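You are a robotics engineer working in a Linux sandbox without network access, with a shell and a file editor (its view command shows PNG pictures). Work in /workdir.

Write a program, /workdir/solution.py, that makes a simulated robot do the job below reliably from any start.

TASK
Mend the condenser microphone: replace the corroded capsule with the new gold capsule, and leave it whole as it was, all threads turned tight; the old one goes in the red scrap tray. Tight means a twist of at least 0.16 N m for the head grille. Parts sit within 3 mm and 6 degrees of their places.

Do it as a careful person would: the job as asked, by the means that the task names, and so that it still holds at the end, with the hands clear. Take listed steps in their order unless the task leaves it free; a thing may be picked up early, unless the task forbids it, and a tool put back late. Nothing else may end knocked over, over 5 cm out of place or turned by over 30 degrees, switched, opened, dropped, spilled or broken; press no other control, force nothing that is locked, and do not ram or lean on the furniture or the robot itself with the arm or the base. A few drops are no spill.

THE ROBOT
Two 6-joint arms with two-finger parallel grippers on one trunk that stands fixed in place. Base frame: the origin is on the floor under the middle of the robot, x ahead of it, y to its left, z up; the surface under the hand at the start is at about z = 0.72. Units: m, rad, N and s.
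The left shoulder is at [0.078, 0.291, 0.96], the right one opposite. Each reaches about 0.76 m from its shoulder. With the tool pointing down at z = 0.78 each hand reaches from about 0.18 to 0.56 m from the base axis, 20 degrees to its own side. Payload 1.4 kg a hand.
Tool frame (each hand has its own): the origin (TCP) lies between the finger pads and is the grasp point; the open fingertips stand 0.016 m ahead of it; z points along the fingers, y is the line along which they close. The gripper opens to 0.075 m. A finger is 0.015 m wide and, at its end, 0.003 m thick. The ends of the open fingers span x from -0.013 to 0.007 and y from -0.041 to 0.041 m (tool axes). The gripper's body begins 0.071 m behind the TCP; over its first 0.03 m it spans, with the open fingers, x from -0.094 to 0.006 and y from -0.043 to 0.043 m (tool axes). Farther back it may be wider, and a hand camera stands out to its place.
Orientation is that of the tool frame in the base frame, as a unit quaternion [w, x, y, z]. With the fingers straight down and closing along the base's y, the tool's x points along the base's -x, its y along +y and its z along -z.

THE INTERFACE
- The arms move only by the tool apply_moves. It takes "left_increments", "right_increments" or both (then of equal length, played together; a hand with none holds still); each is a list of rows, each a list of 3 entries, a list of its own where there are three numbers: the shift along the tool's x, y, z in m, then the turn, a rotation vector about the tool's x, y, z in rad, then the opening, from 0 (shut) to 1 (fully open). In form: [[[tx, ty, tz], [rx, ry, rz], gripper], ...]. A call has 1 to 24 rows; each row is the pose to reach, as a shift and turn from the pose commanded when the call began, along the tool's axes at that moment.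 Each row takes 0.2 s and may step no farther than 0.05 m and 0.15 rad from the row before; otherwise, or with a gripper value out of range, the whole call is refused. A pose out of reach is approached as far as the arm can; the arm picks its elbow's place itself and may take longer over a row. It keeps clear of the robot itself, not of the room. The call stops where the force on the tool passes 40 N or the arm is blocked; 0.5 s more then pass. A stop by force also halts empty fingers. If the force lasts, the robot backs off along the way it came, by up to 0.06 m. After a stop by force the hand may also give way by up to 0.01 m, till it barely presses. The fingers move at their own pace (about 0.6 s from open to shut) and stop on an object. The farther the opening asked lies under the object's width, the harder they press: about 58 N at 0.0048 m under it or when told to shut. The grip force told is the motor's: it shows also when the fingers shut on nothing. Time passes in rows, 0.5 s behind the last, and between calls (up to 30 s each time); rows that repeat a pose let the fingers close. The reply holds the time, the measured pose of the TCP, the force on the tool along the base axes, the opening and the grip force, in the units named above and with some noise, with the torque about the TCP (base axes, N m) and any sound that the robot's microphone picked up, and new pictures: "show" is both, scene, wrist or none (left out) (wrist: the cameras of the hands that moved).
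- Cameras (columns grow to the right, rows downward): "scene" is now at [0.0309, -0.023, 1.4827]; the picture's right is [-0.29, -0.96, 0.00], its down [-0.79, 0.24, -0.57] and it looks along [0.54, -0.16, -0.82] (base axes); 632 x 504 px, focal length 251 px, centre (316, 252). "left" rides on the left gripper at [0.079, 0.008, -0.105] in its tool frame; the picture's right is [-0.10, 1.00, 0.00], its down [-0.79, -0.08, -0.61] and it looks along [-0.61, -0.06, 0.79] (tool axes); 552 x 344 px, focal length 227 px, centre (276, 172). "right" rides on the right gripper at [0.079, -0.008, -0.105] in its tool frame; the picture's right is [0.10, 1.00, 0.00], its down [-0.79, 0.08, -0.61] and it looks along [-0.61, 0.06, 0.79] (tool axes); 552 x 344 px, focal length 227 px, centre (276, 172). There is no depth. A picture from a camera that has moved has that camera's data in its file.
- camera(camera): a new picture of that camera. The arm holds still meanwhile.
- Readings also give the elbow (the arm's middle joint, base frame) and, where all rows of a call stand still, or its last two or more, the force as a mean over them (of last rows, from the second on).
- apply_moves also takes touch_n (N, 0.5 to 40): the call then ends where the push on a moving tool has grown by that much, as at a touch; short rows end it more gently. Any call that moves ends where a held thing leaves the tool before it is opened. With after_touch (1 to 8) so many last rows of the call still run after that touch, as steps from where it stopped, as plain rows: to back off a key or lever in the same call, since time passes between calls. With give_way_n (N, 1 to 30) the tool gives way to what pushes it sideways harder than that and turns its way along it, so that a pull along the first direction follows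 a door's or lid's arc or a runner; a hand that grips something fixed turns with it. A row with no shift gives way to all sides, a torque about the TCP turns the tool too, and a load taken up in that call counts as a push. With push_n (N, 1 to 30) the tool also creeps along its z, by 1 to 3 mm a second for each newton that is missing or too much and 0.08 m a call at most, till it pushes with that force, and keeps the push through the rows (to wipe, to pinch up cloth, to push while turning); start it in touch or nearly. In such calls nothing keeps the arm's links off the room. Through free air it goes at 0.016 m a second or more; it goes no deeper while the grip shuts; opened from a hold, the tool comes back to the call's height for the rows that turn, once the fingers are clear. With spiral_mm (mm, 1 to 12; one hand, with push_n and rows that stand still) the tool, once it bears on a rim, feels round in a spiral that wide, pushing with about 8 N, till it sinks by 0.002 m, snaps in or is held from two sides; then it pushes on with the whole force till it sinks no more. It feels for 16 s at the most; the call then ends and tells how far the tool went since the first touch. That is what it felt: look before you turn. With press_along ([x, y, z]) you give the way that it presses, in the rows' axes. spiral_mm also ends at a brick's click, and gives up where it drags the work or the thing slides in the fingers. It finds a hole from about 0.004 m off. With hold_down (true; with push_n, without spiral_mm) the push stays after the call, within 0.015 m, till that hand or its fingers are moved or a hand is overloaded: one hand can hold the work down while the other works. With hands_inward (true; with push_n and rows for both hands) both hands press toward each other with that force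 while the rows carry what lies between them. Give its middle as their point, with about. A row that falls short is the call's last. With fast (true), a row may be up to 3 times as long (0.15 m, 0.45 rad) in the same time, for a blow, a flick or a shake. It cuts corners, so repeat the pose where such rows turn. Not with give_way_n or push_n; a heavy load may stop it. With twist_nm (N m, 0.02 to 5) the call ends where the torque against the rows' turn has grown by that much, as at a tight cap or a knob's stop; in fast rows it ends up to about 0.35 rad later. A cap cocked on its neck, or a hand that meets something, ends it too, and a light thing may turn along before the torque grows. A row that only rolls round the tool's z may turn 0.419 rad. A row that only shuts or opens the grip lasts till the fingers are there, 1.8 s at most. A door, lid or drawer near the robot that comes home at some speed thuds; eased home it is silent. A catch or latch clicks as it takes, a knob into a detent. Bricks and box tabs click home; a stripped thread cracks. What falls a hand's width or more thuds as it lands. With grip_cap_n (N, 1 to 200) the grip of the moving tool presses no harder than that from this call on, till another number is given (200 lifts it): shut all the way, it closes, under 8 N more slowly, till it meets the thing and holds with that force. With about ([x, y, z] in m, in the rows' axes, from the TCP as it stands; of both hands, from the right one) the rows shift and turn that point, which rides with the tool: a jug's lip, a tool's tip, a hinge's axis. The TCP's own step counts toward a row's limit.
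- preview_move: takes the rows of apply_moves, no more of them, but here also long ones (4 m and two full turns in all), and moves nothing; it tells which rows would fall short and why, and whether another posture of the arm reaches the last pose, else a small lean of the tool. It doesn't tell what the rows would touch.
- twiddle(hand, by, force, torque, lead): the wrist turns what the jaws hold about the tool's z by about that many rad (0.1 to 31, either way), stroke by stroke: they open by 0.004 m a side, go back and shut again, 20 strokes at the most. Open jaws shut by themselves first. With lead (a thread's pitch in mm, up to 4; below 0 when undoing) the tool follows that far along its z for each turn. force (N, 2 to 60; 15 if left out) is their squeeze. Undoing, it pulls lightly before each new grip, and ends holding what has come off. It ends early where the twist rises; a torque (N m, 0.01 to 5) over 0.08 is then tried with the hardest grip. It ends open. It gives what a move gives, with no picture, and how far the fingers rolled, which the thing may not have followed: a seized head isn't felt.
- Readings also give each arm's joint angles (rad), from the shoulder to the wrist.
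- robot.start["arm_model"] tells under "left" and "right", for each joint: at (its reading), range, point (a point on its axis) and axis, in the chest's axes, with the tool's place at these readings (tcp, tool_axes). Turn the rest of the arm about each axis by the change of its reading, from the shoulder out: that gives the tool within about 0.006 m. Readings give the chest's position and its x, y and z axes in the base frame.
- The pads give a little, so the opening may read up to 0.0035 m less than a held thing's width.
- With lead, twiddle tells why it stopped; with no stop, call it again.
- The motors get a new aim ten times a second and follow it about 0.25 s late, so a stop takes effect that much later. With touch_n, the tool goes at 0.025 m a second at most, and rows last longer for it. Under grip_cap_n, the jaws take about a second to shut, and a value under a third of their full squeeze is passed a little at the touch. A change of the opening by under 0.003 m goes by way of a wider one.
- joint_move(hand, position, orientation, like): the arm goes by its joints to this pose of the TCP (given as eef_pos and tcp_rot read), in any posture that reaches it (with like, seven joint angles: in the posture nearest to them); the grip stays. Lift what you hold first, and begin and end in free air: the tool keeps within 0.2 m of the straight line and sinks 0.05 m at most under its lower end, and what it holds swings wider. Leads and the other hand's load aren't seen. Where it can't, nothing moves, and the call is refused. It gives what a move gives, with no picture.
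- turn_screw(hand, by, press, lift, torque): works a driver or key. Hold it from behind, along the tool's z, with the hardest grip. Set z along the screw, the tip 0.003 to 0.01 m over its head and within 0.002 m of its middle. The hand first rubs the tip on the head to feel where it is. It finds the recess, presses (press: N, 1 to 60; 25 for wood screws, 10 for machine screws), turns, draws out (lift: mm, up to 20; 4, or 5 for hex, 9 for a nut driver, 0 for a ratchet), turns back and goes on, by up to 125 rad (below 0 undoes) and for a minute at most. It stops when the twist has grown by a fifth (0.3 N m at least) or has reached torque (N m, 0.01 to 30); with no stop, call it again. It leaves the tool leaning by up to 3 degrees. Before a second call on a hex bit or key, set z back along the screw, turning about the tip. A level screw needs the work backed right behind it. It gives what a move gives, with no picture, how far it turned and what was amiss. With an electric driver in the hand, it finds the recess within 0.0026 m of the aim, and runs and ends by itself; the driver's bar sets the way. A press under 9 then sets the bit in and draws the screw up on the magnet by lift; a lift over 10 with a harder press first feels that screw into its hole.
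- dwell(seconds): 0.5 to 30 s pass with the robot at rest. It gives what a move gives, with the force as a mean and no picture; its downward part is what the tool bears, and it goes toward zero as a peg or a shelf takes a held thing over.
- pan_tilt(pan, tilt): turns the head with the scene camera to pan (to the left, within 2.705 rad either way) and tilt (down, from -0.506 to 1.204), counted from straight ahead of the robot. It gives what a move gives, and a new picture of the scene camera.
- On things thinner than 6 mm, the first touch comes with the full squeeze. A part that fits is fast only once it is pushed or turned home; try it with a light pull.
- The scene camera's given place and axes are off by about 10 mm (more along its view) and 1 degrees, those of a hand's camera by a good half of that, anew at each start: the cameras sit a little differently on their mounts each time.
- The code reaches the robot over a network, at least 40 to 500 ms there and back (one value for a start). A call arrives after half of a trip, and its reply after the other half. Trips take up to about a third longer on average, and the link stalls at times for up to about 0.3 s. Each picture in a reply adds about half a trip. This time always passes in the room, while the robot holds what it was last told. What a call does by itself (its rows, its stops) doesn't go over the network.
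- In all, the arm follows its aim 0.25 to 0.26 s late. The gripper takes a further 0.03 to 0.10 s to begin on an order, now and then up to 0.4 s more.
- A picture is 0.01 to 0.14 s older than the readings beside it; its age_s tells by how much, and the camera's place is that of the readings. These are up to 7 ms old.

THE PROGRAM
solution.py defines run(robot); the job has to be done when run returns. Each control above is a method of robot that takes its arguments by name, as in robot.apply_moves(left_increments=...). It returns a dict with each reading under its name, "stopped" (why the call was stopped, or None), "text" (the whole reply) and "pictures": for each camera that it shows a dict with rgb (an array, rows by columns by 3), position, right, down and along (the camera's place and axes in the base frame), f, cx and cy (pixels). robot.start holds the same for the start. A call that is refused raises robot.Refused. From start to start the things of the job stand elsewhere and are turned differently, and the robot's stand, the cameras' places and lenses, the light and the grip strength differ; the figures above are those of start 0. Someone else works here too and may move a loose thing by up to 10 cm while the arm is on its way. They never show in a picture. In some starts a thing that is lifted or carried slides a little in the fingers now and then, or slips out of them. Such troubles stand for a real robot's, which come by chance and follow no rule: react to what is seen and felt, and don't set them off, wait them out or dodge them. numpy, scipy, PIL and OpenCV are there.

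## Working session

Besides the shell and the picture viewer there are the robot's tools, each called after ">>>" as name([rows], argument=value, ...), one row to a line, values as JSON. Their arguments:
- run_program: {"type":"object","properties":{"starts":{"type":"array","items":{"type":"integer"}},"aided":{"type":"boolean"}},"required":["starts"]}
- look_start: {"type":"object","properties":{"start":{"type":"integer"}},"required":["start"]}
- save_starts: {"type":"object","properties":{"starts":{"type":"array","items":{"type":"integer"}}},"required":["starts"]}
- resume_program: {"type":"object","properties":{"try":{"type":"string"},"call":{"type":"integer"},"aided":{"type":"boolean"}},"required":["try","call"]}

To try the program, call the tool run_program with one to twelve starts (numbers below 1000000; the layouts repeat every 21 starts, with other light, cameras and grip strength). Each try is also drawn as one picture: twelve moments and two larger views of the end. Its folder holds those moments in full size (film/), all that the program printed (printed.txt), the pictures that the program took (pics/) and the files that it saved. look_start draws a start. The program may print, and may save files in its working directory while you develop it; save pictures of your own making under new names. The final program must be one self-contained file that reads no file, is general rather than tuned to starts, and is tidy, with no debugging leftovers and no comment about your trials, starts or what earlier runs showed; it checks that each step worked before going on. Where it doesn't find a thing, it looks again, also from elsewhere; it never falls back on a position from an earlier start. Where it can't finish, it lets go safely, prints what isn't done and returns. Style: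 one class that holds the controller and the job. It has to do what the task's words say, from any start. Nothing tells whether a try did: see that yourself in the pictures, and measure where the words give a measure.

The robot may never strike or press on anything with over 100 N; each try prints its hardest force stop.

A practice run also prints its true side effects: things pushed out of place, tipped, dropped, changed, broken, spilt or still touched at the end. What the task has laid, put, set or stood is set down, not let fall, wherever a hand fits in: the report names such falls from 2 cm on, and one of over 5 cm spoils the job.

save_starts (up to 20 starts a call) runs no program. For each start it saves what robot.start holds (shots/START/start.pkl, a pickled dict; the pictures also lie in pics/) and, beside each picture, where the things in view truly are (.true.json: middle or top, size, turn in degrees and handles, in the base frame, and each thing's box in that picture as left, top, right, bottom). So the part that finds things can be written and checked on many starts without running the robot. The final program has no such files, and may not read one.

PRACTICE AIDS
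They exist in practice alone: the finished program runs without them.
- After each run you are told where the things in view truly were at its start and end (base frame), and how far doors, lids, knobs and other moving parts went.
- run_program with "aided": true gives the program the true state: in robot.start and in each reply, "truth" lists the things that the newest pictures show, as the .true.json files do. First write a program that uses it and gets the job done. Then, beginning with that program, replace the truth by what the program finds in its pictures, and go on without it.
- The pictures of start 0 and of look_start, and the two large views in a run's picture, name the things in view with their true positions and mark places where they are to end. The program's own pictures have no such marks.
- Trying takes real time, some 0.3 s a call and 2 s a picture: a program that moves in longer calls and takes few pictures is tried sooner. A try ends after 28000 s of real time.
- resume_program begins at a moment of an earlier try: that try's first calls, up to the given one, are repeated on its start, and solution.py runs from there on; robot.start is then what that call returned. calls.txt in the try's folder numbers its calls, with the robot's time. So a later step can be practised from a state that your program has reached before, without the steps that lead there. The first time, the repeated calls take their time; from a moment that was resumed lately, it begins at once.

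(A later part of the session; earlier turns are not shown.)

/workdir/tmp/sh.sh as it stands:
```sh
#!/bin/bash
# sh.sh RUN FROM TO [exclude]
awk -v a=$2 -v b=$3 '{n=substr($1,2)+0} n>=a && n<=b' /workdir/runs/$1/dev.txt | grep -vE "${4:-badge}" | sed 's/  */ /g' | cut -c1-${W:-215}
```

>>> run_program(starts=[67,49,51,54,55,58,59,60,64,65,57,68], aided=true)

```text
start 67: the program ran to its end; ended at 488 s after 194 calls; force stops 0; side effects: none; picture: runs/029_start67/film.png
truly, at the start (base frame, m): microphone body middle [0.416, 0.192, 0.777], turned -97.0 degrees; gold capsule middle [0.588, 0.145, 0.744], turned 66.0 degrees; head grille middle [0.416, 0.192, 0.852], turned -97.0 degrees; red scrap tray top [0.518, -0.157, 0.724], turned -74.0 degrees; capsule holder middle [0.55, 0.323, 0.729], turned -94.0 degrees; red scrap tray middle [0.518, -0.157, 0.732], turned -74.0 degrees
truly, at the end (base frame, m): microphone body middle [0.417, 0.191, 0.777], turned -101.0 degrees; head grille middle [0.417, 0.191, 0.852], turned -31.0 degrees; corroded capsule middle [0.503, -0.15, 0.732], turned -133.0 degrees; red scrap tray top [0.518, -0.157, 0.724], turned -74.0 degrees; capsule holder middle [0.55, 0.323, 0.729], turned -94.0 degrees
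Trying again: the grille is not where it was.
The corroded capsule is in the scrap tray.
The gold capsule is seated.
The grille is screwed back on tight.

start 49: the program ran to its end; ended at 707 s after 251 calls; force stops 0; side effects: none; picture: runs/029_start49/film.png
truly, at the start (base frame, m): microphone body middle [0.432, 0.168, 0.777], turned -85.0 degrees; gold capsule middle [0.524, 0.179, 0.744], turned -30.0 degrees; head grille middle [0.432, 0.168, 0.852], turned -85.0 degrees; red scrap tray top [0.45, -0.15, 0.724], turned -64.0 degrees; red scrap tray middle [0.45, -0.15, 0.732], turned -64.0 degrees; capsule holder middle [0.521, 0.32, 0.729], turned -117.0 degrees
truly, at the end (base frame, m): microphone body middle [0.43, 0.166, 0.777], turned -90.0 degrees; head grille middle [0.43, 0.166, 0.852], turned -9.0 degrees; corroded capsule middle [0.459, -0.147, 0.732], turned -126.0 degrees; red scrap tray top [0.45, -0.15, 0.724], turned -64.0 degrees; capsule holder middle [0.521, 0.32, 0.729], turned -117.0 degrees; red scrap tray middle [0.45, -0.15, 0.732], turned -64.0 degrees
Trying again: the left arm was stopped: stopped in row 8 (left hand): the held thing left the tool; the commanded pose is now the measured one.
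Trying again: the grille slipped out of the fingers.
The corroded capsule is in the scrap tray.
The gold capsule is seated.
The grille is screwed back on tight.

start 51: the program ran to its end; ended at 523 s after 185 calls; force stops 0; side effects: none; picture: runs/029_start51/film.png
truly, at the start (base frame, m): microphone body middle [0.393, 0.142, 0.777], turned -80.0 degrees; gold capsule middle [0.466, 0.052, 0.744], turned -150.0 degrees; head grille middle [0.393, 0.142, 0.852], turned -80.0 degrees; red scrap tray top [0.446, -0.213, 0.724], turned -121.0 degrees; red scrap tray middle [0.446, -0.213, 0.732], turned -121.0 degrees; capsule holder middle [0.482, 0.288, 0.729], turned -63.0 degrees
truly, at the end (base frame, m): microphone body middle [0.392, 0.14, 0.777], turned -86.0 degrees; head grille middle [0.392, 0.14, 0.852], turned -49.0 degrees; corroded capsule middle [0.438, -0.197, 0.732], turned -129.0 degrees; red scrap tray top [0.446, -0.213, 0.724], turned -121.0 degrees; capsule holder middle [0.482, 0.288, 0.729], turned -63.0 degrees; red scrap tray middle [0.446, -0.213, 0.732], turned -121.0 degrees
Trying again: the grille is not where it was.
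The corroded capsule is in the scrap tray.
The gold capsule is seated.
The grille is screwed back on tight.

start 54: the program ran to its end; ended at 478 s after 190 calls; force stops 0; side effects: none; picture: runs/029_start54/film.png
truly, at the start (base frame, m): microphone body middle [0.431, 0.137, 0.777], turned -145.0 degrees; gold capsule middle [0.481, 0.398, 0.744], turned -38.0 degrees; head grille middle [0.431, 0.137, 0.852], turned -145.0 degrees; red scrap tray top [0.413, -0.152, 0.724], turned -128.0 degrees; capsule holder middle [0.439, 0.317, 0.729], turned -116.0 degrees; red scrap tray middle [0.413, -0.152, 0.732], turned -128.0 degrees; yellow jack plug middle [0.558, 0.39, 0.727], turned -180.0 degrees; yellow jack plug middle [0.592, 0.39, 0.727], turned 180.0 degrees; green jack plug middle [0.625, 0.39, 0.727], turned -180.0 degrees
truly, at the end (base frame, m): microphone body middle [0.433, 0.134, 0.777], turned -154.0 degrees; head grille middle [0.433, 0.134, 0.852], turned -29.0 degrees; corroded capsule middle [0.411, -0.145, 0.732], turned -141.0 degrees; red scrap tray top [0.413, -0.152, 0.724], turned -128.0 degrees; capsule holder middle [0.439, 0.317, 0.729], turned -116.0 degrees; yellow jack plug middle [0.558, 0.39, 0.727], turned -180.0 degrees; red scrap tray middle [0.413, -0.152, 0.732], turned -128.0 degrees; yellow session lead middle [0.575, 0.525, 0.723]; yellow jack plug middle [0.592, 0.39, 0.727], turned 180.0 degrees
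The corroded capsule is in the scrap tray.
The gold capsule is seated.
The grille is screwed back on tight.

start 55: the program ran to its end; ended at 156 s after 54 calls; force stops 0; side effects: mc grille is still touched; picture: runs/029_start55/film.png
truly, at the start (base frame, m): microphone body middle [0.494, 0.219, 0.777], turned -44.0 degrees; gold capsule middle [0.401, 0.371, 0.744], turned 33.0 degrees; head grille middle [0.494, 0.219, 0.852], turned -44.0 degrees; red scrap tray top [0.414, 0.033, 0.724], turned 73.0 degrees; red scrap tray middle [0.414, 0.033, 0.732], turned 73.0 degrees; capsule holder middle [0.483, 0.355, 0.729], turned -107.0 degrees; yellow jack plug middle [0.608, 0.389, 0.727], turned 180.0 degrees
truly, at the end (base frame, m): microphone body middle [0.495, 0.219, 0.777], turned -43.0 degrees; gold capsule middle [0.401, 0.371, 0.744], turned 33.0 degrees; head grille middle [0.495, 0.219, 0.924], turned 57.0 degrees; corroded capsule middle [0.495, 0.219, 0.85], turned -43.0 degrees; red scrap tray top [0.414, 0.033, 0.724], turned 73.0 degrees; capsule holder middle [0.483, 0.355, 0.729], turned -107.0 degrees; red scrap tray middle [0.414, 0.033, 0.732], turned 73.0 degrees; yellow jack plug middle [0.608, 0.389, 0.727], turned 180.0 degrees; yellow jack plug middle [0.643, 0.389, 0.727], turned 180.0 degrees; green jack plug middle [0.675, 0.389, 0.727], turned 180.0 degrees; microphone leaflet middle [0.736, 0.041, 0.853], turned -88.0 degrees; green jack plug middle [0.71, 0.389, 0.727], turned 180.0 degrees; red jack plug middle [0.742, 0.389, 0.727], turned 180.0 degrees; yellow session lead middle [0.625, 0.525, 0.723]; red jack plug middle [0.777, 0.389, 0.727], turned 180.0 degrees; green session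 lead middle [0.692, 0.524, 0.723]
Trying again: the grille cannot be put down as it is held.
Trying again: the grille cannot be put down as it is held.
Trying again: the grille cannot be put down as it is held.
Trying again: the grille cannot be put down as it is held.
Trying again: the grille cannot be put down as it is held.
Trying again: the grille cannot be put down as it is held.
Stopping: the grille cannot be put down as it is held.
Stopping: the grille cannot be put down as it is held.
Not done: the corroded capsule is not in the scrap tray.
Not done: the gold capsule is not seated.
Not done: the grille is not screwed back on tight.

start 58: the program ran to its end; ended at 636 s after 231 calls; force stops 0; side effects: none; picture: runs/029_start58/film.png
truly, at the start (base frame, m): microphone body middle [0.512, 0.148, 0.777], turned -99.0 degrees; gold capsule middle [0.542, 0.435, 0.744], turned -80.0 degrees; head grille middle [0.512, 0.148, 0.852], turned -99.0 degrees; red scrap tray top [0.484, -0.108, 0.724], turned -79.0 degrees; capsule holder middle [0.453, 0.389, 0.729], turned -102.0 degrees; red scrap tray middle [0.484, -0.108, 0.732], turned -79.0 degrees
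truly, at the end (base frame, m): microphone body middle [0.514, 0.147, 0.777], turned -103.0 degrees; head grille middle [0.514, 0.147, 0.852], turned -24.0 degrees; corroded capsule middle [0.475, -0.096, 0.732], turned -133.0 degrees; red scrap tray top [0.484, -0.108, 0.724], turned -79.0 degrees; capsule holder middle [0.453, 0.389, 0.729], turned -102.0 degrees; yellow jack plug middle [0.608, 0.44, 0.727], turned -180.0 degrees
The corroded capsule is in the scrap tray.
The gold capsule is seated.
The grille is screwed back on tight.

start 59: the program ran to its end; ended at 500 s after 192 calls; force stops 0; side effects: none; picture: runs/029_start59/film.png
truly, at the start (base frame, m): microphone body middle [0.499, 0.104, 0.777], turned -47.0 degrees; gold capsule middle [0.502, 0.307, 0.744], turned -51.0 degrees; head grille middle [0.499, 0.104, 0.852], turned -47.0 degrees; red scrap tray top [0.505, -0.162, 0.724], turned -99.0 degrees; red scrap tray middle [0.505, -0.162, 0.732], turned -99.0 degrees; capsule holder middle [0.55, 0.331, 0.729], turned -94.0 degrees
truly, at the end (base frame, m): microphone body middle [0.498, 0.103, 0.777], turned -50.0 degrees; head grille middle [0.498, 0.103, 0.852], turned 53.0 degrees; corroded capsule middle [0.49, -0.143, 0.732], turned -133.0 degrees; red scrap tray top [0.505, -0.162, 0.724], turned -99.0 degrees; capsule holder middle [0.55, 0.331, 0.729], turned -94.0 degrees
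The corroded capsule is in the scrap tray.
The gold capsule is seated.
The grille is screwed back on tight.

start 60: the program ran to its end; ended at 491 s after 192 calls; force stops 0; side effects: none; picture: runs/029_start60/film.png
truly, at the start (base frame, m): microphone body middle [0.5, 0.27, 0.777], turned -61.0 degrees; gold capsule middle [0.518, 0.128, 0.744], turned -14.0 degrees; head grille middle [0.5, 0.27, 0.852], turned -61.0 degrees; red scrap tray top [0.62, -0.095, 0.724], turned -72.0 degrees; capsule holder middle [0.592, 0.388, 0.729], turned -98.0 degrees
truly, at the end (base frame, m): microphone body middle [0.5, 0.268, 0.777], turned -65.0 degrees; head grille middle [0.5, 0.268, 0.852], turned 15.0 degrees; corroded capsule middle [0.583, -0.07, 0.732], turned -130.0 degrees; red scrap tray top [0.619, -0.094, 0.724], turned -72.0 degrees; capsule holder middle [0.592, 0.388, 0.729], turned -98.0 degrees
The corroded capsule is in the scrap tray.
The gold capsule is seated.
The grille is screwed back on tight.

start 64: the program ran to its end; ended at 499 s after 188 calls; force stops 0; side effects: none; picture: runs/029_start64/film.png
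truly, at the start (base frame, m): microphone body middle [0.478, 0.27, 0.777], turned -90.0 degrees; gold capsule middle [0.591, 0.366, 0.744], turned 40.0 degrees; head grille middle [0.478, 0.27, 0.852], turned -90.0 degrees; red scrap tray top [0.469, -0.102, 0.724], turned -72.0 degrees; red scrap tray middle [0.469, -0.102, 0.732], turned -72.0 degrees; capsule holder middle [0.511, 0.374, 0.729], turned -103.0 degrees
truly, at the end (base frame, m): microphone body middle [0.479, 0.268, 0.777], turned -92.0 degrees; head grille middle [0.479, 0.268, 0.852], turned -32.0 degrees; corroded capsule middle [0.466, -0.076, 0.739], turned -47.0 degrees; red scrap tray top [0.468, -0.102, 0.724], turned -72.0 degrees; capsule holder middle [0.511, 0.374, 0.729], turned -103.0 degrees
The corroded capsule is in the scrap tray.
The gold capsule is seated.
The grille is screwed back on tight.

start 65: the program ran to its end; ended at 542 s after 218 calls; force stops 0; side effects: none; picture: runs/029_start65/film.png
truly, at the start (base frame, m): microphone body middle [0.483, 0.123, 0.777], turned -139.0 degrees; gold capsule middle [0.451, 0.235, 0.744], turned 83.0 degrees; head grille middle [0.483, 0.123, 0.852], turned -139.0 degrees; red scrap tray top [0.396, -0.231, 0.724], turned -123.0 degrees; capsule holder middle [0.443, 0.294, 0.729], turned -106.0 degrees; red scrap tray middle [0.396, -0.231, 0.732], turned -123.0 degrees; yellow jack plug middle [0.558, 0.339, 0.727], turned 180.0 degrees; yellow jack plug middle [0.593, 0.339, 0.727], turned 180.0 degrees; green jack plug middle [0.625, 0.339, 0.727], turned 180.0 degrees; yellow session lead middle [0.575, 0.475, 0.723]
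truly, at the end (base frame, m): microphone body middle [0.418, 0.122, 0.777], turned -146.0 degrees; head grille middle [0.418, 0.122, 0.852], turned -166.0 degrees; corroded capsule middle [0.389, -0.223, 0.732], turned -147.0 degrees; red scrap tray top [0.396, -0.231, 0.724], turned -123.0 degrees; capsule holder middle [0.443, 0.294, 0.729], turned -106.0 degrees; red scrap tray middle [0.396, -0.231, 0.732], turned -123.0 degrees; yellow jack plug middle [0.558, 0.339, 0.727], turned 180.0 degrees; yellow session lead middle [0.575, 0.475, 0.723]; yellow jack plug middle [0.593, 0.339, 0.727], turned 180.0 degrees
Trying again: the microphone is not where it was.
The corroded capsule is in the scrap tray.
The gold capsule is seated.
The grille is screwed back on tight.

start 57: the program ran to its end; ended at 566 s after 179 calls; force stops 0; side effects: none; picture: runs/029_start57/film.png
truly, at the start (base frame, m): microphone body middle [0.542, 0.181, 0.777], turned -103.0 degrees; gold capsule middle [0.567, 0.092, 0.744], turned -96.0 degrees; head grille middle [0.542, 0.181, 0.852], turned -103.0 degrees; red scrap tray top [0.56, -0.256, 0.724], turned -69.0 degrees; capsule holder middle [0.553, 0.293, 0.729], turned -91.0 degrees; red scrap tray middle [0.56, -0.256, 0.732], turned -69.0 degrees
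truly, at the end (base frame, m): microphone body middle [0.516, 0.189, 0.777], turned -102.0 degrees; gold capsule middle [0.567, 0.092, 0.744], turned -96.0 degrees; head grille middle [0.365, 0.162, 0.753], turned 7.0 degrees; corroded capsule middle [0.516, 0.189, 0.85], turned -102.0 degrees; capsule holder middle [0.553, 0.293, 0.729], turned -91.0 degrees; yellow jack plug middle [0.708, 0.339, 0.727], turned 180.0 degrees; microphone leaflet middle [0.847, 0.015, 0.853], turned -103.0 degrees; yellow jack plug middle [0.743, 0.339, 0.727], turned 180.0 degrees; green jack plug middle [0.775, 0.339, 0.727], turned 180.0 degrees; green jack plug middle [0.81, 0.339, 0.727], turned 180.0 degrees; red jack plug middle [0.842, 0.339, 0.727], turned 180.0 degrees; red scrap tray middle [0.56, -0.256, 0.732], turned -69.0 degrees; yellow session lead middle [0.725, 0.475, 0.723]; red jack plug middle [0.877, 0.339, 0.727], turned 180.0 degrees
Trying again: the microphone is not where it was.
Trying again: the microphone is not where it was.
Trying again: the microphone is not where it was.
Trying again: the microphone is not where it was.
Trying again: the microphone is not where it was.
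Trying again: the microphone is not where it was.
Trying again: the microphone is not where it was.
EXC ath[-1] + arm.droop]), **options)
           ~~~~~~~~~^^^^^^^^^^^^^^^^^^^^^^^^^^^^^^^^^^^^^^^^^^^^^^^^^^^^^^^^^^^^^^^^^^^^^^^^^^^^^^^^
  File "solution.py", line 271, in play
    reply = self.call("apply_moves", **{arm.side + "_increments": rows}, **options)
  File "solution.py", line 1662, in call
    if s.state['time']>globals().get('CAP',1000) or s.__dict__.get('_setbacks',0)>globals().get('MAXSET',4): raise RuntimeError('dev cap')
                                                                                                             ^^^^^^^^^^^^^^^^^^^^^^^^^^^^^
RuntimeError: dev cap

start 68: the program ran to its end; ended at 748 s after 275 calls; force stops 0; side effects: none; picture: runs/029_start68/film.png
truly, at the start (base frame, m): microphone body middle [0.5, 0.049, 0.777], turned -96.0 degrees; gold capsule middle [0.478, -0.055, 0.744], turned -145.0 degrees; head grille middle [0.5, 0.049, 0.852], turned -96.0 degrees; red scrap tray top [0.479, -0.298, 0.724], turned -88.0 degrees; capsule holder middle [0.488, 0.232, 0.729], turned -102.0 degrees; red scrap tray middle [0.479, -0.298, 0.732], turned -88.0 degrees; yellow jack plug middle [0.608, 0.289, 0.727], turned 180.0 degrees
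truly, at the end (base frame, m): microphone body middle [0.484, 0.058, 0.777], turned -98.0 degrees; head grille middle [0.484, 0.058, 0.852], turned -148.0 degrees; corroded capsule middle [0.477, -0.297, 0.732], turned -92.0 degrees; red scrap tray top [0.479, -0.298, 0.724], turned -88.0 degrees; red scrap tray middle [0.479, -0.298, 0.732], turned -88.0 degrees; capsule holder middle [0.488, 0.232, 0.729], turned -102.0 degrees; yellow session lead middle [0.625, 0.425, 0.723]
The corroded capsule is in the scrap tray.
The gold capsule is seated.
The grille is screwed back on tight.
```

```bash
cd /workdir; for s in 67 49 51 54 58 59 60 64 65 57 68; do echo == $s; grep -E "ADVANCE|!!|plan " runs/029_start$s/dev.txt | sed "s/np.float64//; s/array//g; s/[()']//g; s/np.True_/T/; s/False/F/g; s/True/T/g; s/  */ /g"| cut -c1-150; done
```

```text
== 67
[14 t=43] == ADVANCE [micr, table, F, gril, thread, F, corr, mic, F, gold, table, F] cpu 10
[53 t=155] == ADVANCE [micr, table, F, gril, hand, F, corr, mic, F, gold, table, F] cpu 11
[61 t=172] == ADVANCE [micr, table, F, gril, table, F, corr, mic, F, gold, table, F] cpu 12
[61 t=172] plan left corroded capsule in_tray 0.64, [-0.002, 0. , 0.004], [-0.2 , 0. , -0.98] 0.2s
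[80 t=212] == ADVANCE [micr, table, F, gril, table, F, corr, tray, T, gold, table, F] cpu 15
[80 t=212] plan left gold capsule in_socket 3.0, [-0.002, 0. , 0.011], [-0.34, 0. , -0.94] 0.7s
[80 t=212] plan right gold capsule in_socket 7.73, [-0.002, 0. , 0.011], [-0.28, 0.56, -0.78] 0.4s
[105 t=279] == ADVANCE [micr, table, F, gril, table, F, corr, tray, T, gold, mic, T] cpu 18
[105 t=279] plan left grille on_boss 0.75, [-0.044, 0. , -0.009], [ 0., 0., -1.] 0.3s
[107 t=284] !! Setback the grille is not where it was
[109 t=290] == ADVANCE [micr, table, F, gril, lost, F, corr, tray, T, gold, mic, T] cpu 20
[115 t=304] == ADVANCE [micr, table, F, gril, table, F, corr, tray, T, gold, mic, T] cpu 24
[115 t=304] plan left grille on_boss 0.75, [-0.044, 0. , -0.009], [ 0., 0., -1.] 0.2s
[144 t=379] == ADVANCE [micr, table, F, gril, thread, F, corr, tray, T, gold, mic, T] cpu 27
== 49
[14 t=43] == ADVANCE [micr, table, F, gril, thread, F, corr, mic, F, gold, table, F] cpu 10
[54 t=163] !! Setback the left arm was stopped: stopped in row 8 left hand: the held thing left the tool; the commanded pose is now the measured one
[54 t=163] == ADVANCE [micr, table, F, gril, hand, F, corr, mic, F, gold, table, F] cpu 10
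[55 t=166] !! Setback the grille slipped out of the fingers
[58 t=173] == ADVANCE [micr, table, F, gril, lost, F, corr, mic, F, gold, table, F] cpu 11
[64 t=186] == ADVANCE [micr, table, F, gril, mic, F, corr, mic, F, gold, table, F] cpu 16
[64 t=186] plan left grille aside 0.98, [-0.008, 0. , 0.004], [-0.3 , 0. , -0.96] 2.3s
[84 t=244] == ADVANCE [micr, table, F, gril, table, F, corr, mic, F, gold, table, F] cpu 23
[84 t=244] plan left corroded capsule in_tray 0.84, [-0.002, 0. , 0.004], [ 0.1, 0. , -1. ] 0.2s
[104 t=292] == ADVANCE [micr, table, F, gril, table, F, corr, tray, T, gold, table, F] cpu 26
[104 t=292] plan left gold capsule in_socket 0.86, [-0.002, 0. , 0.004], [-0.05, 0. , -1. ] 0.1s
[161 t=467] == ADVANCE [micr, table, F, gril, table, F, corr, tray, T, gold, mic, T] cpu 32
[161 t=467] plan left grille on_boss 0.68, [-0.044, 0. , -0.009], [ 0., 0., -1.] 0.2s
[199 t=590] == ADVANCE [micr, table, F, gril, thread, F, corr, tray, T, gold, mic, T] cpu 35
== 51
[14 t=49] == ADVANCE [micr, table, F, gril, thread, F, corr, mic, F, gold, table, F] cpu 12
[52 t=168] == ADVANCE [micr, table, F, gril, hand, F, corr, mic, F, gold, table, F] cpu 14
[60 t=187] == ADVANCE [micr, table, F, gril, table, F, corr, mic, F, gold, table, F] cpu 15
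[60 t=187] plan left corroded capsule in_tray 0.97, [-0.002, 0. , 0.004], [-0.05, 0. , -1. ] 0.5s
[77 t=227] == ADVANCE [micr, table, F, gril, table, F, corr, tray, T, gold, table, F] cpu 18
[77 t=227] plan left gold capsule in_socket 3.1, [-0.002, 0. , 0.011], [-0.05, 0. , -1. ] 0.8s
[77 t=227] plan right gold capsule in_socket 3.26, [-0.002, 0. , 0.004], [-0.7 , -0.2 , -0.68] 2.1s
[102 t=300] == ADVANCE [micr, table, F, gril, table, F, corr, tray, T, gold, mic, T] cpu 22
[102 t=300] plan left grille on_boss 0.69, [-0.044, 0. , -0.009], [ 0., 0., -1.] 0.2s
[104 t=306] !! Setback the grille is not where it was
[106 t=314] == ADVANCE [micr, table, F, gril, lost, F, corr, tray, T, gold, mic, T] cpu 25
[112 t=328] == ADVANCE [micr, table, F, gril, table, F, corr, tray, T, gold, mic, T] cpu 29
[112 t=328] plan left grille on_boss 0.83, [-0.044, 0. , -0.009], [ 0., 0., -1.] 0.3s
[139 t=404] == ADVANCE [micr, table, F, gril, thread, F, corr, tray, T, gold, mic, T] cpu 33
== 54
[14 t=41] == ADVANCE [micr, table, F, gril, thread, F, corr, mic, F, gold, table, F] cpu 14
[54 t=154] == ADVANCE [micr, table, F, gril, hand, F, corr, mic, F, gold, table, F] cpu 16
[62 t=171] == ADVANCE [micr, table, F, gril, table, F, corr, mic, F, gold, table, F] cpu 17
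[62 t=171] plan left corroded capsule in_tray 0.81, [-0.002, 0. , 0.004], [-0.05, 0. , -1. ] 0.3s
[81 t=208] == ADVANCE [micr, table, F, gril, table, F, corr, tray, T, gold, table, F] cpu 20
[81 t=208] plan left gold capsule in_socket 0.57, [-0.002, 0. , 0.004], [-0.34, 0. , -0.94] 0.1s
[106 t=272] == ADVANCE [micr, table, F, gril, table, F, corr, tray, T, gold, mic, T] cpu 23
[106 t=272] plan left grille on_boss 0.67, [-0.044, 0. , -0.009], [ 0., 0., -1.] 0.2s
[138 t=362] == ADVANCE [micr, table, F, gril, thread, F, corr, tray, T, gold, mic, T] cpu 26
== 58
[14 t=48] == ADVANCE [micr, table, F, gril, thread, F, corr, mic, F, gold, table, F] cpu 10
[54 t=172] == ADVANCE [micr, table, F, gril, hand, F, corr, mic, F, gold, table, F] cpu 12
[62 t=192] == ADVANCE [micr, table, F, gril, table, F, corr, mic, F, gold, table, F] cpu 14
[62 t=192] plan left corroded capsule in_tray 0.55, [-0.002, 0. , 0.004], [-0.2 , 0. , -0.98] 0.3s
[81 t=236] == ADVANCE [micr, table, F, gril, table, F, corr, tray, T, gold, table, F] cpu 16
[81 t=236] plan left gold capsule in_socket 0.37, [-0.002, 0. , 0.004], [-0.34, 0. , -0.94] 0.2s
[107 t=305] == ADVANCE [micr, table, F, gril, table, F, corr, tray, T, gold, mic, np.F_] cpu 19
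[107 t=305] plan left gold capsule in_socket 0.5, [-0.002, 0. , 0.004], [-0.2 , 0. , -0.98] 0.1s
[132 t=372] == ADVANCE [micr, table, F, gril, table, F, corr, tray, T, gold, mic, np.F_] cpu 22
[132 t=372] plan left gold capsule in_socket 0.55, [-0.002, 0. , 0.004], [-0.2 , 0. , -0.98] 0.2s
[157 t=435] == ADVANCE [micr, table, F, gril, table, F, corr, tray, T, gold, mic, T] cpu 25
[157 t=435] plan left grille on_boss 0.73, [-0.044, 0. , -0.009], [ 0., 0., -1.] 0.2s
[183 t=504] == ADVANCE [micr, table, F, gril, thread, F, corr, tray, T, gold, mic, T] cpu 29
== 59
[14 t=41] == ADVANCE [micr, table, F, gril, thread, F, corr, mic, F, gold, table, F] cpu 10
[56 t=164] == ADVANCE [micr, table, F, gril, hand, F, corr, mic, F, gold, table, F] cpu 11
[64 t=182] == ADVANCE [micr, table, F, gril, table, F, corr, mic, F, gold, table, F] cpu 13
[64 t=182] plan left corroded capsule in_tray 1.27, [-0.002, 0. , 0.004], [-0.2 , 0. , -0.98] 0.6s
[86 t=232] == ADVANCE [micr, table, F, gril, table, F, corr, tray, T, gold, table, F] cpu 16
[86 t=232] plan left gold capsule in_socket 2.28, [-0.002, 0. , 0.011], [-0.19, -0.2 , -0.96] 0.8s
[112 t=302] == ADVANCE [micr, table, F, gril, table, F, corr, tray, T, gold, mic, T] cpu 19
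[112 t=302] plan left grille on_boss 0.71, [-0.044, 0. , -0.009], [ 0., 0., -1.] 0.3s
[140 t=369] == ADVANCE [micr, table, F, gril, thread, F, corr, tray, T, gold, mic, T] cpu 23
== 60
[14 t=42] == ADVANCE [micr, table, F, gril, thread, F, corr, mic, F, gold, table, F] cpu 11
[54 t=152] == ADVANCE [micr, table, F, gril, hand, F, corr, mic, F, gold, table, F] cpu 13
[62 t=169] == ADVANCE [micr, table, F, gril, table, F, corr, mic, F, gold, table, F] cpu 13
[62 t=169] plan left corroded capsule in_tray 2.15, [-0.002, 0. , 0.004], [-0.2 , 0. , -0.98] 1.9s
[84 t=221] == ADVANCE [micr, table, F, gril, table, F, corr, tray, T, gold, table, F] cpu 19
[84 t=221] plan left gold capsule in_socket 2.63, [-0.002, 0. , 0.004], [-0.2 , 0. , -0.98] 1.1s
[84 t=221] plan right gold capsule in_socket 7.15, [-0.002, 0. , 0.011], [-0.75, 0.39, -0.54] 1.0s
[115 t=308] == ADVANCE [micr, table, F, gril, table, F, corr, tray, T, gold, mic, T] cpu 23
[115 t=308] plan left grille on_boss 0.66, [-0.044, 0. , -0.009], [ 0., 0., -1.] 0.2s
[144 t=377] == ADVANCE [micr, table, F, gril, thread, F, corr, tray, T, gold, mic, T] cpu 27
== 64
[14 t=45] == ADVANCE [micr, table, F, gril, thread, F, corr, mic, F, gold, table, F] cpu 10
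[53 t=156] == ADVANCE [micr, table, F, gril, hand, F, corr, mic, F, gold, table, F] cpu 12
[61 t=174] == ADVANCE [micr, table, F, gril, table, F, corr, mic, F, gold, table, F] cpu 13
[61 t=174] plan left corroded capsule in_tray 0.55, [-0.002, 0. , 0.004], [-0.2 , 0. , -0.98] 0.4s
[81 t=222] == ADVANCE [micr, table, F, gril, table, F, corr, tray, T, gold, table, F] cpu 16
[81 t=222] plan left gold capsule in_socket 0.65, [-0.002, 0. , 0.004], [-0.34, 0. , -0.94] 0.1s
[109 t=303] == ADVANCE [micr, table, F, gril, table, F, corr, tray, T, gold, mic, T] cpu 18
[109 t=303] plan left grille on_boss 0.79, [-0.044, 0. , -0.009], [ 0., 0., -1.] 0.3s
[138 t=375] == ADVANCE [micr, table, F, gril, thread, F, corr, tray, T, gold, mic, T] cpu 22
== 65
[14 t=42] == ADVANCE [micr, table, F, gril, thread, F, corr, mic, F, gold, table, F] cpu 12
[66 t=184] == ADVANCE [micr, table, F, gril, hand, F, corr, mic, F, gold, table, F] cpu 13
[74 t=200] == ADVANCE [micr, table, F, gril, table, F, corr, mic, F, gold, table, F] cpu 14
[74 t=200] plan left corroded capsule in_tray 0.59, [-0.002, 0. , 0.004], [-0.05, 0. , -1. ] 0.3s
[93 t=240] == ADVANCE [micr, table, F, gril, table, F, corr, tray, T, gold, table, F] cpu 17
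[93 t=240] plan left gold capsule in_socket 2.52, [-0.002, 0. , 0.011], [-0.19, 0.2 , -0.96] 0.6s
[93 t=240] plan right gold capsule in_socket 7.31, [-0.002, 0. , 0.011], [ 0.08, -0.56, -0.82] 0.8s
[103 t=262] !! Setback the microphone is not where it was
[103 t=262] == ADVANCE [micr, table, F, gril, table, F, corr, tray, T, gold, hand, F] cpu 20
[140 t=355] == ADVANCE [micr, table, F, gril, table, F, corr, tray, T, gold, mic, T] cpu 23
[140 t=355] plan left grille on_boss 0.68, [-0.044, 0. , -0.009], [ 0., 0., -1.] 0.3s
[170 t=428] == ADVANCE [micr, table, F, gril, thread, F, corr, tray, T, gold, mic, T] cpu 27
== 57
[14 t=47] == ADVANCE [micr, table, F, gril, thread, F, corr, mic, F, gold, table, F] cpu 11
[70 t=218] == ADVANCE [micr, table, F, gril, hand, F, corr, mic, F, gold, table, F] cpu 14
[78 t=237] == ADVANCE [micr, table, F, gril, table, F, corr, mic, F, gold, table, F] cpu 15
[78 t=237] plan left corroded capsule in_tray None 3.2s
[78 t=237] plan right corroded capsule in_tray 2.94, [-0.002, 0. , 0.004], [-0.87, -0.2 , -0.44] 0.5s
[95 t=305] !! Setback the microphone is not where it was
[97 t=310] == ADVANCE [micr, lost, F, gril, table, F, corr, mic, F, gold, table, F] cpu 27
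[105 t=332] == ADVANCE [micr, table, F, gril, table, F, corr, mic, F, gold, table, F] cpu 28
[105 t=332] plan left corroded capsule in_tray None 3.1s
[105 t=332] plan right corroded capsule in_tray 2.91, [-0.002, 0. , 0.004], [-0.87, -0.2 , -0.44] 0.4s
[109 t=348] !! Setback the microphone is not where it was
[111 t=353] == ADVANCE [micr, lost, F, gril, table, F, corr, mic, F, gold, table, F] cpu 32
[119 t=375] == ADVANCE [micr, table, F, gril, table, F, corr, mic, F, gold, table, F] cpu 33
[119 t=375] plan left corroded capsule in_tray None 3.5s
[119 t=375] plan right corroded capsule in_tray 2.92, [-0.002, 0. , 0.004], [-0.87, -0.2 , -0.44] 0.5s
[123 t=392] !! Setback the microphone is not where it was
[125 t=397] == ADVANCE [micr, lost, F, gril, table, F, corr, mic, F, gold, table, F] cpu 37
[133 t=418] == ADVANCE [micr, table, F, gril, table, F, corr, mic, F, gold, table, F] cpu 38
[133 t=418] plan left corroded capsule in_tray None 3.5s
[133 t=418] plan right corroded capsule in_tray 2.88, [-0.002, 0. , 0.004], [-0.87, -0.2 , -0.44] 0.5s
[137 t=436] !! Setback the microphone is not where it was
[139 t=440] == ADVANCE [micr, lost, F, gril, table, F, corr, mic, F, gold, table, F] cpu 42
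[147 t=462] == ADVANCE [micr, table, F, gril, table, F, corr, mic, F, gold, table, F] cpu 43
[147 t=462] plan left corroded capsule in_tray None 2.9s
[147 t=462] plan right corroded capsule in_tray 2.87, [-0.002, 0. , 0.004], [-0.87, -0.2 , -0.44] 0.4s
[151 t=479] !! Setback the microphone is not where it was
[153 t=483] == ADVANCE [micr, lost, F, gril, table, F, corr, mic, F, gold, table, F] cpu 47
[161 t=506] == ADVANCE [micr, table, F, gril, table, F, corr, mic, F, gold, table, F] cpu 48
[161 t=506] plan left corroded capsule in_tray None 3.1s
[161 t=506] plan right corroded capsule in_tray 2.89, [-0.002, 0. , 0.004], [-0.87, -0.2 , -0.44] 0.5s
[165 t=522] !! Setback the microphone is not where it was
[167 t=527] == ADVANCE [micr, lost, F, gril, table, F, corr, mic, F, gold, table, F] cpu 52
[175 t=549] == ADVANCE [micr, table, F, gril, table, F, corr, mic, F, gold, table, F] cpu 53
[175 t=549] plan left corroded capsule in_tray None 3.2s
[175 t=549] plan right corroded capsule in_tray 2.88, [-0.002, 0. , 0.004], [-0.87, -0.2 , -0.44] 0.5s
[179 t=566] !! Setback the microphone is not where it was
== 68
[14 t=44] == ADVANCE [micr, table, F, gril, thread, F, corr, mic, F, gold, table, F] cpu 10
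[77 t=219] == ADVANCE [micr, table, F, gril, hand, F, corr, mic, F, gold, table, F] cpu 13
[85 t=238] == ADVANCE [micr, table, F, gril, table, F, corr, mic, F, gold, table, F] cpu 14
[85 t=238] plan left corroded capsule in_tray None 2.5s
[85 t=238] plan right corroded capsule in_tray 0.82, [-0.002, 0. , 0.004], [-0.48, 0. , -0.88] 0.3s
[122 t=352] == ADVANCE [micr, table, F, gril, table, F, corr, tray, T, gold, table, F] cpu 29
[122 t=352] plan left gold capsule in_socket 0.8, [-0.002, 0. , 0.004], [-0.34, 0. , -0.94] 0.2s
[147 t=419] == ADVANCE [micr, table, F, gril, table, F, corr, tray, T, gold, mic, np.F_] cpu 31
[147 t=419] plan left gold capsule in_socket 0.58, [-0.002, 0. , 0.004], [-0.2 , 0. , -0.98] 0.1s
[198 t=564] == ADVANCE [micr, table, F, gril, table, F, corr, tray, T, gold, mic, T] cpu 37
[198 t=564] plan left grille on_boss 0.68, [-0.044, 0. , -0.009], [ 0., 0., -1.] 0.3s
[224 t=628] == ADVANCE [micr, table, F, gril, thread, F, corr, tray, T, gold, mic, T] cpu 40
```

```bash
cd /workdir; tmp/sh.sh 029_start55 50 56 | head -20; echo; tmp/sh.sh 029_start57 14 30; tmp/sh.sh 029_start57 72 125 | grep -v "^ " | head -60
```

```text
[52 t=152] comes_free True p [0.4474 0.2265 0.8462] z [ 0.008 0.011 -1. ] dq [ 2 -45 -2 -3 1 -12] roll -0.037 F [2.9, 0.4, -2.5] w 0.0493
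[53 t=155] lift 0.066 p [0.4486 0.2268 0.9072] z [ 0.001 0.012 -1. ] dq [ 3 -23 -2 6 2 0] roll -0.037 F [-0.3, -0.7, -1.1] w 0.0493
[54 t=156] hold grille sup 0.73 [-48.5 -0.4 -7.5] up [-0.028 0.009 -1. ] T[0.495, 0.219, 0.924] y57.0 t2 d[ 0.8 -3.4 -9.4] yaw0 tilt1.7
[54 t=156] track microphone True sup 0.69 moved [0.2 1. 1.4] T[0.495, 0.219, 0.777] y-43.0 t0 d[-5.6 -3.1 -5.4] yaw-0 tilt1.0
[54 t=156] rider corroded capsule True sup 0.60 rel [ -0. -0.2 138.1] T[0.495, 0.219, 0.85] y-43.0 t0 d[-4.3 -3. -4.2] yaw134 tilt0.8
[54 t=156] == ADVANCE [('micr', 'table', False), ('gril', 'hand', False), ('corr', 'mic', False), ('gold', 'table', False)] cpu 15
[54 t=156] set_down left 
[54 t=156] !! Setback the grille cannot be put down as it is held
[54 t=156] retreat
[54 t=156] == ADVANCE [('micr', 'table', False), ('gril', 'hand', False), ('corr', 'mic', False), ('gold', 'table', False)] cpu 17
[54 t=156] set_down left 
[54 t=156] !! Setback the grille cannot be put down as it is held
[54 t=156] retreat
[54 t=156] == ADVANCE [('micr', 'table', False), ('gril', 'hand', False), ('corr', 'mic', False), ('gold', 'table', False)] cpu 19
[54 t=156] set_down left 
[54 t=156] !! Setback the grille cannot be put down as it is held
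[54 t=156] retreat
[54 t=156] == ADVANCE [('micr', 'table', False), ('gril', 'hand', False), ('corr', 'mic', False), ('gold', 'table', False)] cpu 20
[54 t=156] set_down left 
[54 t=156] !! Setback the grille cannot be put down as it is held

[14 t=47] search microphone 13 (np.float64(0.68), array([0.5556, 0.1827, 0.7157]), 'T[0.542, 0.181, 0.777] y-103.0 t0 d[13.8 2.1 -4.8] yaw-0 tilt0.5')
[14 t=47] search gold capsule 13 (np.float64(0.67), array([0.5817, 0.0936, 0.7474]), 'T[0.567, 0.092, 0.744] y-96.0 t0 d[14.7 1.6 -4.1] yaw80 tilt0.2')
[14 t=47] search_tray -> True
[14 t=47] SURVEY 0.7152796643658539 mic T[0.542, 0.181, 0.777] y-103.0 t0 d[14.3 2. -5.2] yaw-0 tilt0.5 gold [0.5817 0.0936 0.7474] tray [ 0.576 -0.252 0.7153] cpu 11
[14 t=47] == ADVANCE [('micr', 'table', False), ('gril', 'thread', False), ('corr', 'mic', False), ('gold', 'table', False)] cpu 11
[14 t=47] unscrew
[14 t=47] draw_near left
[15 t=63] go 0.075 p [0.511 0.1923 0.9094] z [ 0.416 -0.112 -0.902] dq [ 2 29 -41 -4 14 10] roll -0.002 F [-5.8, 1.4, -1.3] w 0.0751
[16 t=64] track microphone True sup 0.85 moved [ 1. -3. -0.3] T[0.542, 0.181, 0.777] y-103.0 t0 d[15.2 -1.1 -5.5] yaw-0 tilt0.4
[17 t=67] come_down 0.075 p [0.5537 0.1795 0.8424] z [ 0.435 -0.111 -0.893] dq [ 2 9 -14 10 8 1] roll 0.013 F [-0.2, 0.4, -0.8] w 0.0751
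[18 t=68] track microphone True sup 0.82 moved [-0.7 0.3 0.6] T[0.542, 0.181, 0.777] y-103.0 t0 d[14.4 -0.8 -4.9] yaw-0 tilt0.3
[19 t=74] settle 0.0018 2 miss [-1.4 0.1 -2.4] p [0.5528 0.1804 0.8404] z [ 0.43 -0.101 -0.897] dq [ 0 -2 -4 1 -1 0] roll 0.015 F [1.7, -0.7, 0.2] w 0.0751
[20 t=75] track microphone True sup 0.84 moved [ 0.4 0.5 -0.2] T[0.542, 0.181, 0.777] y-103.0 t0 d[14.7 -0.2 -5.2] yaw0 tilt0.3
[21 t=81] settle 0.0018 2 miss [ 1.7 -0.4 1.2] p [0.55 0.1817 0.8365] z [ 0.421 -0.097 -0.902] dq [ -1 -1 -12 3 -4 -3] roll 0.016 F [-2.1, 0.7, -0.1] w 0.0751
[22 t=82] track microphone True sup 0.85 moved [-0. 0.2 0. ] T[0.542, 0.181, 0.777] y-103.0 t0 d[14.8 -0. -5.1] yaw-0 tilt0.3
[23 t=85] grasp grille p [0.5505 0.1826 0.8367] z [ 0.422 -0.095 -0.902] dq [ 1 -1 -11 3 -6 -2] roll 0.014 F [-1.2, 0.4, 0.1] w 0.0536
[28 t=99] lift 0.075 p [0.4931 0.1971 0.9029] z [ 0.415 -0.093 -0.905] dq [ 0 -12 1 -7 -1 -1] roll 0.016 F [1.0, -0.2, 0.1] w 0.0744
[29 t=100] track microphone True sup 0.86 moved [-0.5 -1.6 -0.3] T[0.515, 0.188, 0.777] y-103.0 t0 d[15.2 -0.8 -5.5] yaw-0 tilt0.4
[29 t=100] straddle left
[30 t=103] go 0.075 p [0.4914 0.1987 0.9208] z [ 0.061 -0.006 -0.998] dq [ 0 21 -8 9 -11 -11] roll 0.009 F [-8.0, 2.4, -2.1] w 0.0744
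[72 t=226] come_down 0.045 p [0.3352 0.1735 0.7418] z [-0.008 0. -1. ] dq [ 3 -8 -3 -2 0 3] roll 0.15 F [-0.6, 0.9, -0.9] w 0.0492
[73 t=227] hold grille sup 0.68 [-46.6 -0.5 -10.1] up [-0.012 0.004 -1. ] T[0.367, 0.161, 0.758] y6.0 t1 d[13.1 -0.4 -6.4] yaw-0 tilt1.2
[74 t=230] lower 0.0055 p [0.3321 0.1751 0.738 ] z [-0.022 0.008 -1. ] dq [ 3 31 -2 -4 -1 3] roll 0.15 F [-3.0, 2.1, 5.2] w 0.0492
[76 t=232] let_go table 0.07 p [0.3323 0.1746 0.7381] z [-0.021 0.007 -1. ] dq [-1 1 -3 0 -1 -1] roll 0.15 F [-1.9, 1.9, 0.5] w 0.0703
[77 t=236] lift 0.075 p [0.3348 0.1746 0.8141] z [-0.021 0.008 -1. ] dq [ 2 0 2 -6 -2 1] roll 0.148 F [-0.9, -0.3, -0.4] w 0.0703
[78 t=237] track grille True sup 0.65 moved [-1.8 1. 2.5] T[0.365, 0.162, 0.753] y7.0 t0 d[10.7 1.1 -3.3] yaw-0 tilt0.6
[78 t=237] == ADVANCE [('micr', 'table', False), ('gril', 'table', False), ('corr', 'mic', False), ('gold', 'table', False)] cpu 15
[78 t=237] plan left corroded capsule in_tray None 3.2s
[78 t=237] plan right corroded capsule in_tray (np.float64(2.94), array([-0.002, 0. , 0.004]), array([-0.87, -0.2 , -0.44])) 0.5s
[79 t=245] go p [0.2516 0.4498 0.9719] z [ 0.175 0.004 -0.985] dq [-16 -21 -18 19 -21 -20] roll -0.606 F [0.5, -0.7, -2.4] w 0.0703
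[92 t=289] search microphone 13 None
[92 t=289] pick right corroded capsule 
[94 t=304] go 0.054 p [0.5277 0.1256 0.8906] z [ 0.083 0.891 -0.446] dq [ 1 36 -31 -14 -17 -12] roll -0.616 F [-6.0, -4.3, 0.6] w 0.054
[95 t=305] track microphone False sup 0.16 moved [0. 0. 0.] T[0.516, 0.189, 0.777] y-102.0 t0 d[16. -1.1 -5.9] yaw-0 tilt0.7
[95 t=305] search microphone 1 None
[95 t=305] !! Setback the microphone is not where it was
[95 t=305] retreat
[96 t=308] lift 0.0247 False p [0.5232 0.1032 0.8953] z [ 0.077 0.887 -0.455] dq [ -2 -11 -12 -3 -2 1] roll -0.646 F [1.1, -0.3, 0.2] w 0.054
[97 t=310] lift 0.02 True p [0.5243 0.105 0.9077] z [ 0.075 0.887 -0.456] dq [ -1 -24 -2 13 0 0] roll -0.646 F [2.5, 1.0, -1.2] w 0.054
[97 t=310] == ADVANCE [('micr', 'lost', False), ('gril', 'table', False), ('corr', 'mic', False), ('gold', 'table', False)] cpu 27
[97 t=310] find microphone
[99 t=317] go p [ 0.2619 -0.4505 0.984 ] z [ 0.231 0.003 -0.973] dq [-15 -16 19 14 19 6] roll -0.543 F [2.6, -1.7, 2.2] w 0.054
[100 t=320] go 0.075 p [0.2705 0.2175 0.972 ] z [ 0.131 -0.046 -0.99 ] dq [ 4 -13 15 -14 20 8] roll 0.15 F [2.6, -0.6, 1.3] w 0.0751
[102 t=325] go 0.075 p [0.3571 0.0288 0.9757] z [ 0.247 0.136 -0.96 ] dq [ 2 28 -23 15 20 11] roll 1.337 F [-3.5, 4.0, -3.1] w 0.0751
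[104 t=330] go 0.075 p [0.42 0.4204 0.9631] z [ 0.185 -0.26 -0.948] dq [ -8 -26 8 -8 -21 -20] roll -1.215 F [4.9, 1.4, 2.3] w 0.0751
[105 t=332] search microphone 3 (np.float64(0.75), array([0.5296, 0.1897, 0.7141]), 'T[0.516, 0.189, 0.777] y-102.0 t0 d[14.3 0.3 -6.4] yaw0 tilt0.8')
[105 t=332] search microphone 3 (np.float64(0.75), array([0.5296, 0.1897, 0.7141]), 'T[0.516, 0.189, 0.777] y-102.0 t0 d[14.3 0.3 -6.4] yaw0 tilt0.8')
[105 t=332] == ADVANCE [('micr', 'table', False), ('gril', 'table', False), ('corr', 'mic', False), ('gold', 'table', False)] cpu 28
[105 t=332] plan left corroded capsule in_tray None 3.1s
[105 t=332] plan right corroded capsule in_tray (np.float64(2.91), array([-0.002, 0. , 0.004]), array([-0.87, -0.2 , -0.44])) 0.4s
[106 t=339] go p [0.2527 0.4468 0.9806] z [ 0.199 -0.032 -0.98 ] dq [ -3 -16 14 -20 24 17] roll -0.644 F [2.1, 2.2, 2.1] w 0.0751
[106 t=339] pick right corroded capsule 
[108 t=347] go 0.054 p [0.526 0.1255 0.8877] z [ 0.081 0.888 -0.453] dq [ 2 29 -22 -27 -19 -12] roll -0.613 F [-5.5, -3.5, -0.2] w 0.054
[109 t=348] track microphone False sup 0.13 moved [0. 0. 0.] T[0.516, 0.189, 0.777] y-102.0 t0 d[14.3 0.3 -6.4] yaw0 tilt0.8
[109 t=348] search microphone 1 None
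[109 t=348] !! Setback the microphone is not where it was
[109 t=348] retreat
[110 t=351] lift 0.0274 False p [0.521 0.0999 0.8929] z [ 0.074 0.884 -0.461] dq [ -1 -9 -19 -1 -1 3] roll -0.648 F [0.3, -0.1, -0.1] w 0.054
[111 t=353] lift 0.0224 True p [0.521 0.1016 0.9103] z [ 0.071 0.884 -0.462] dq [ -2 -17 -4 8 0 0] roll -0.648 F [3.8, 1.4, -1.2] w 0.054
[111 t=353] == ADVANCE [('micr', 'lost', False), ('gril', 'table', False), ('corr', 'mic', False), ('gold', 'table', False)] cpu 32
[111 t=353] find microphone
[113 t=360] go p [ 0.2607 -0.4545 0.9825] z [ 0.23 0.001 -0.973] dq [ -2 -22 18 19 19 23] roll -0.56 F [3.1, -1.4, 1.4] w 0.054
[114 t=364] go 0.075 p [0.2684 0.2177 0.9738] z [ 0.129 -0.042 -0.991] dq [ 0 -8 18 -26 16 3] roll 0.155 F [3.0, 0.3, 1.4] w 0.0751
[116 t=368] go 0.075 p [0.3594 0.0288 0.9747] z [ 0.242 0.143 -0.96 ] dq [ 5 13 -3 3 19 9] roll 1.339 F [-3.8, 4.0, -2.1] w 0.0751
[118 t=374] go 0.075 p [0.4198 0.4212 0.9644] z [ 0.185 -0.259 -0.948] dq [ -6 -27 13 -14 -22 -17] roll -1.218 F [4.1, 1.0, 1.1] w 0.0751
[119 t=375] search microphone 3 (np.float64(0.78), array([0.5297, 0.1899, 0.7143]), 'T[0.516, 0.189, 0.777] y-102.0 t0 d[14.3 0.6 -6.2] yaw0 tilt0.7')
[119 t=375] search microphone 3 (np.float64(0.78), array([0.5297, 0.1899, 0.7143]), 'T[0.516, 0.189, 0.777] y-102.0 t0 d[14.3 0.6 -6.2] yaw0 tilt0.7')
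[119 t=375] == ADVANCE [('micr', 'table', False), ('gril', 'table', False), ('corr', 'mic', False), ('gold', 'table', False)] cpu 33
[119 t=375] plan left corroded capsule in_tray None 3.5s
[119 t=375] plan right corroded capsule in_tray (np.float64(2.92), array([-0.002, 0. , 0.004]), array([-0.87, -0.2 , -0.44])) 0.5s
[120 t=383] go p [0.2527 0.447 0.9811] z [ 0.2 -0.03 -0.979] dq [ -2 -15 15 -20 24 18] roll -0.644 F [2.7, 0.9, 2.4] w 0.0751
[120 t=383] pick right corroded capsule 
[122 t=391] go 0.054 p [0.5256 0.1245 0.8889] z [ 0.078 0.889 -0.451] dq [ 5 33 -26 -30 -14 -10] roll -0.615 F [-6.0, -3.9, 0.6] w 0.054
[123 t=392] track microphone False sup 0.17 moved [0. 0. 0.] T[0.516, 0.189, 0.777] y-102.0 t0 d[14.3 0.6 -6.2] yaw0 tilt0.7
[123 t=392] search microphone 1 None
[123 t=392] !! Setback the microphone is not where it was
[123 t=392] retreat
[124 t=395] lift 0.0262 False p [0.523 0.1017 0.8941] z [ 0.073 0.886 -0.458] dq [ -1 -18 -3 -3 -1 4] roll -0.649 F [0.5, 0.0, -1.1] w 0.054
[125 t=397] lift 0.0212 True p [0.523 0.1024 0.9093] z [ 0.068 0.885 -0.461] dq [ -1 -18 -3 3 1 0] roll -0.649 F [2.0, 0.5, -1.0] w 0.054
[125 t=397] == ADVANCE [('micr', 'lost', False), ('gril', 'table', False), ('corr', 'mic', False), ('gold', 'table', False)] cpu 37
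```

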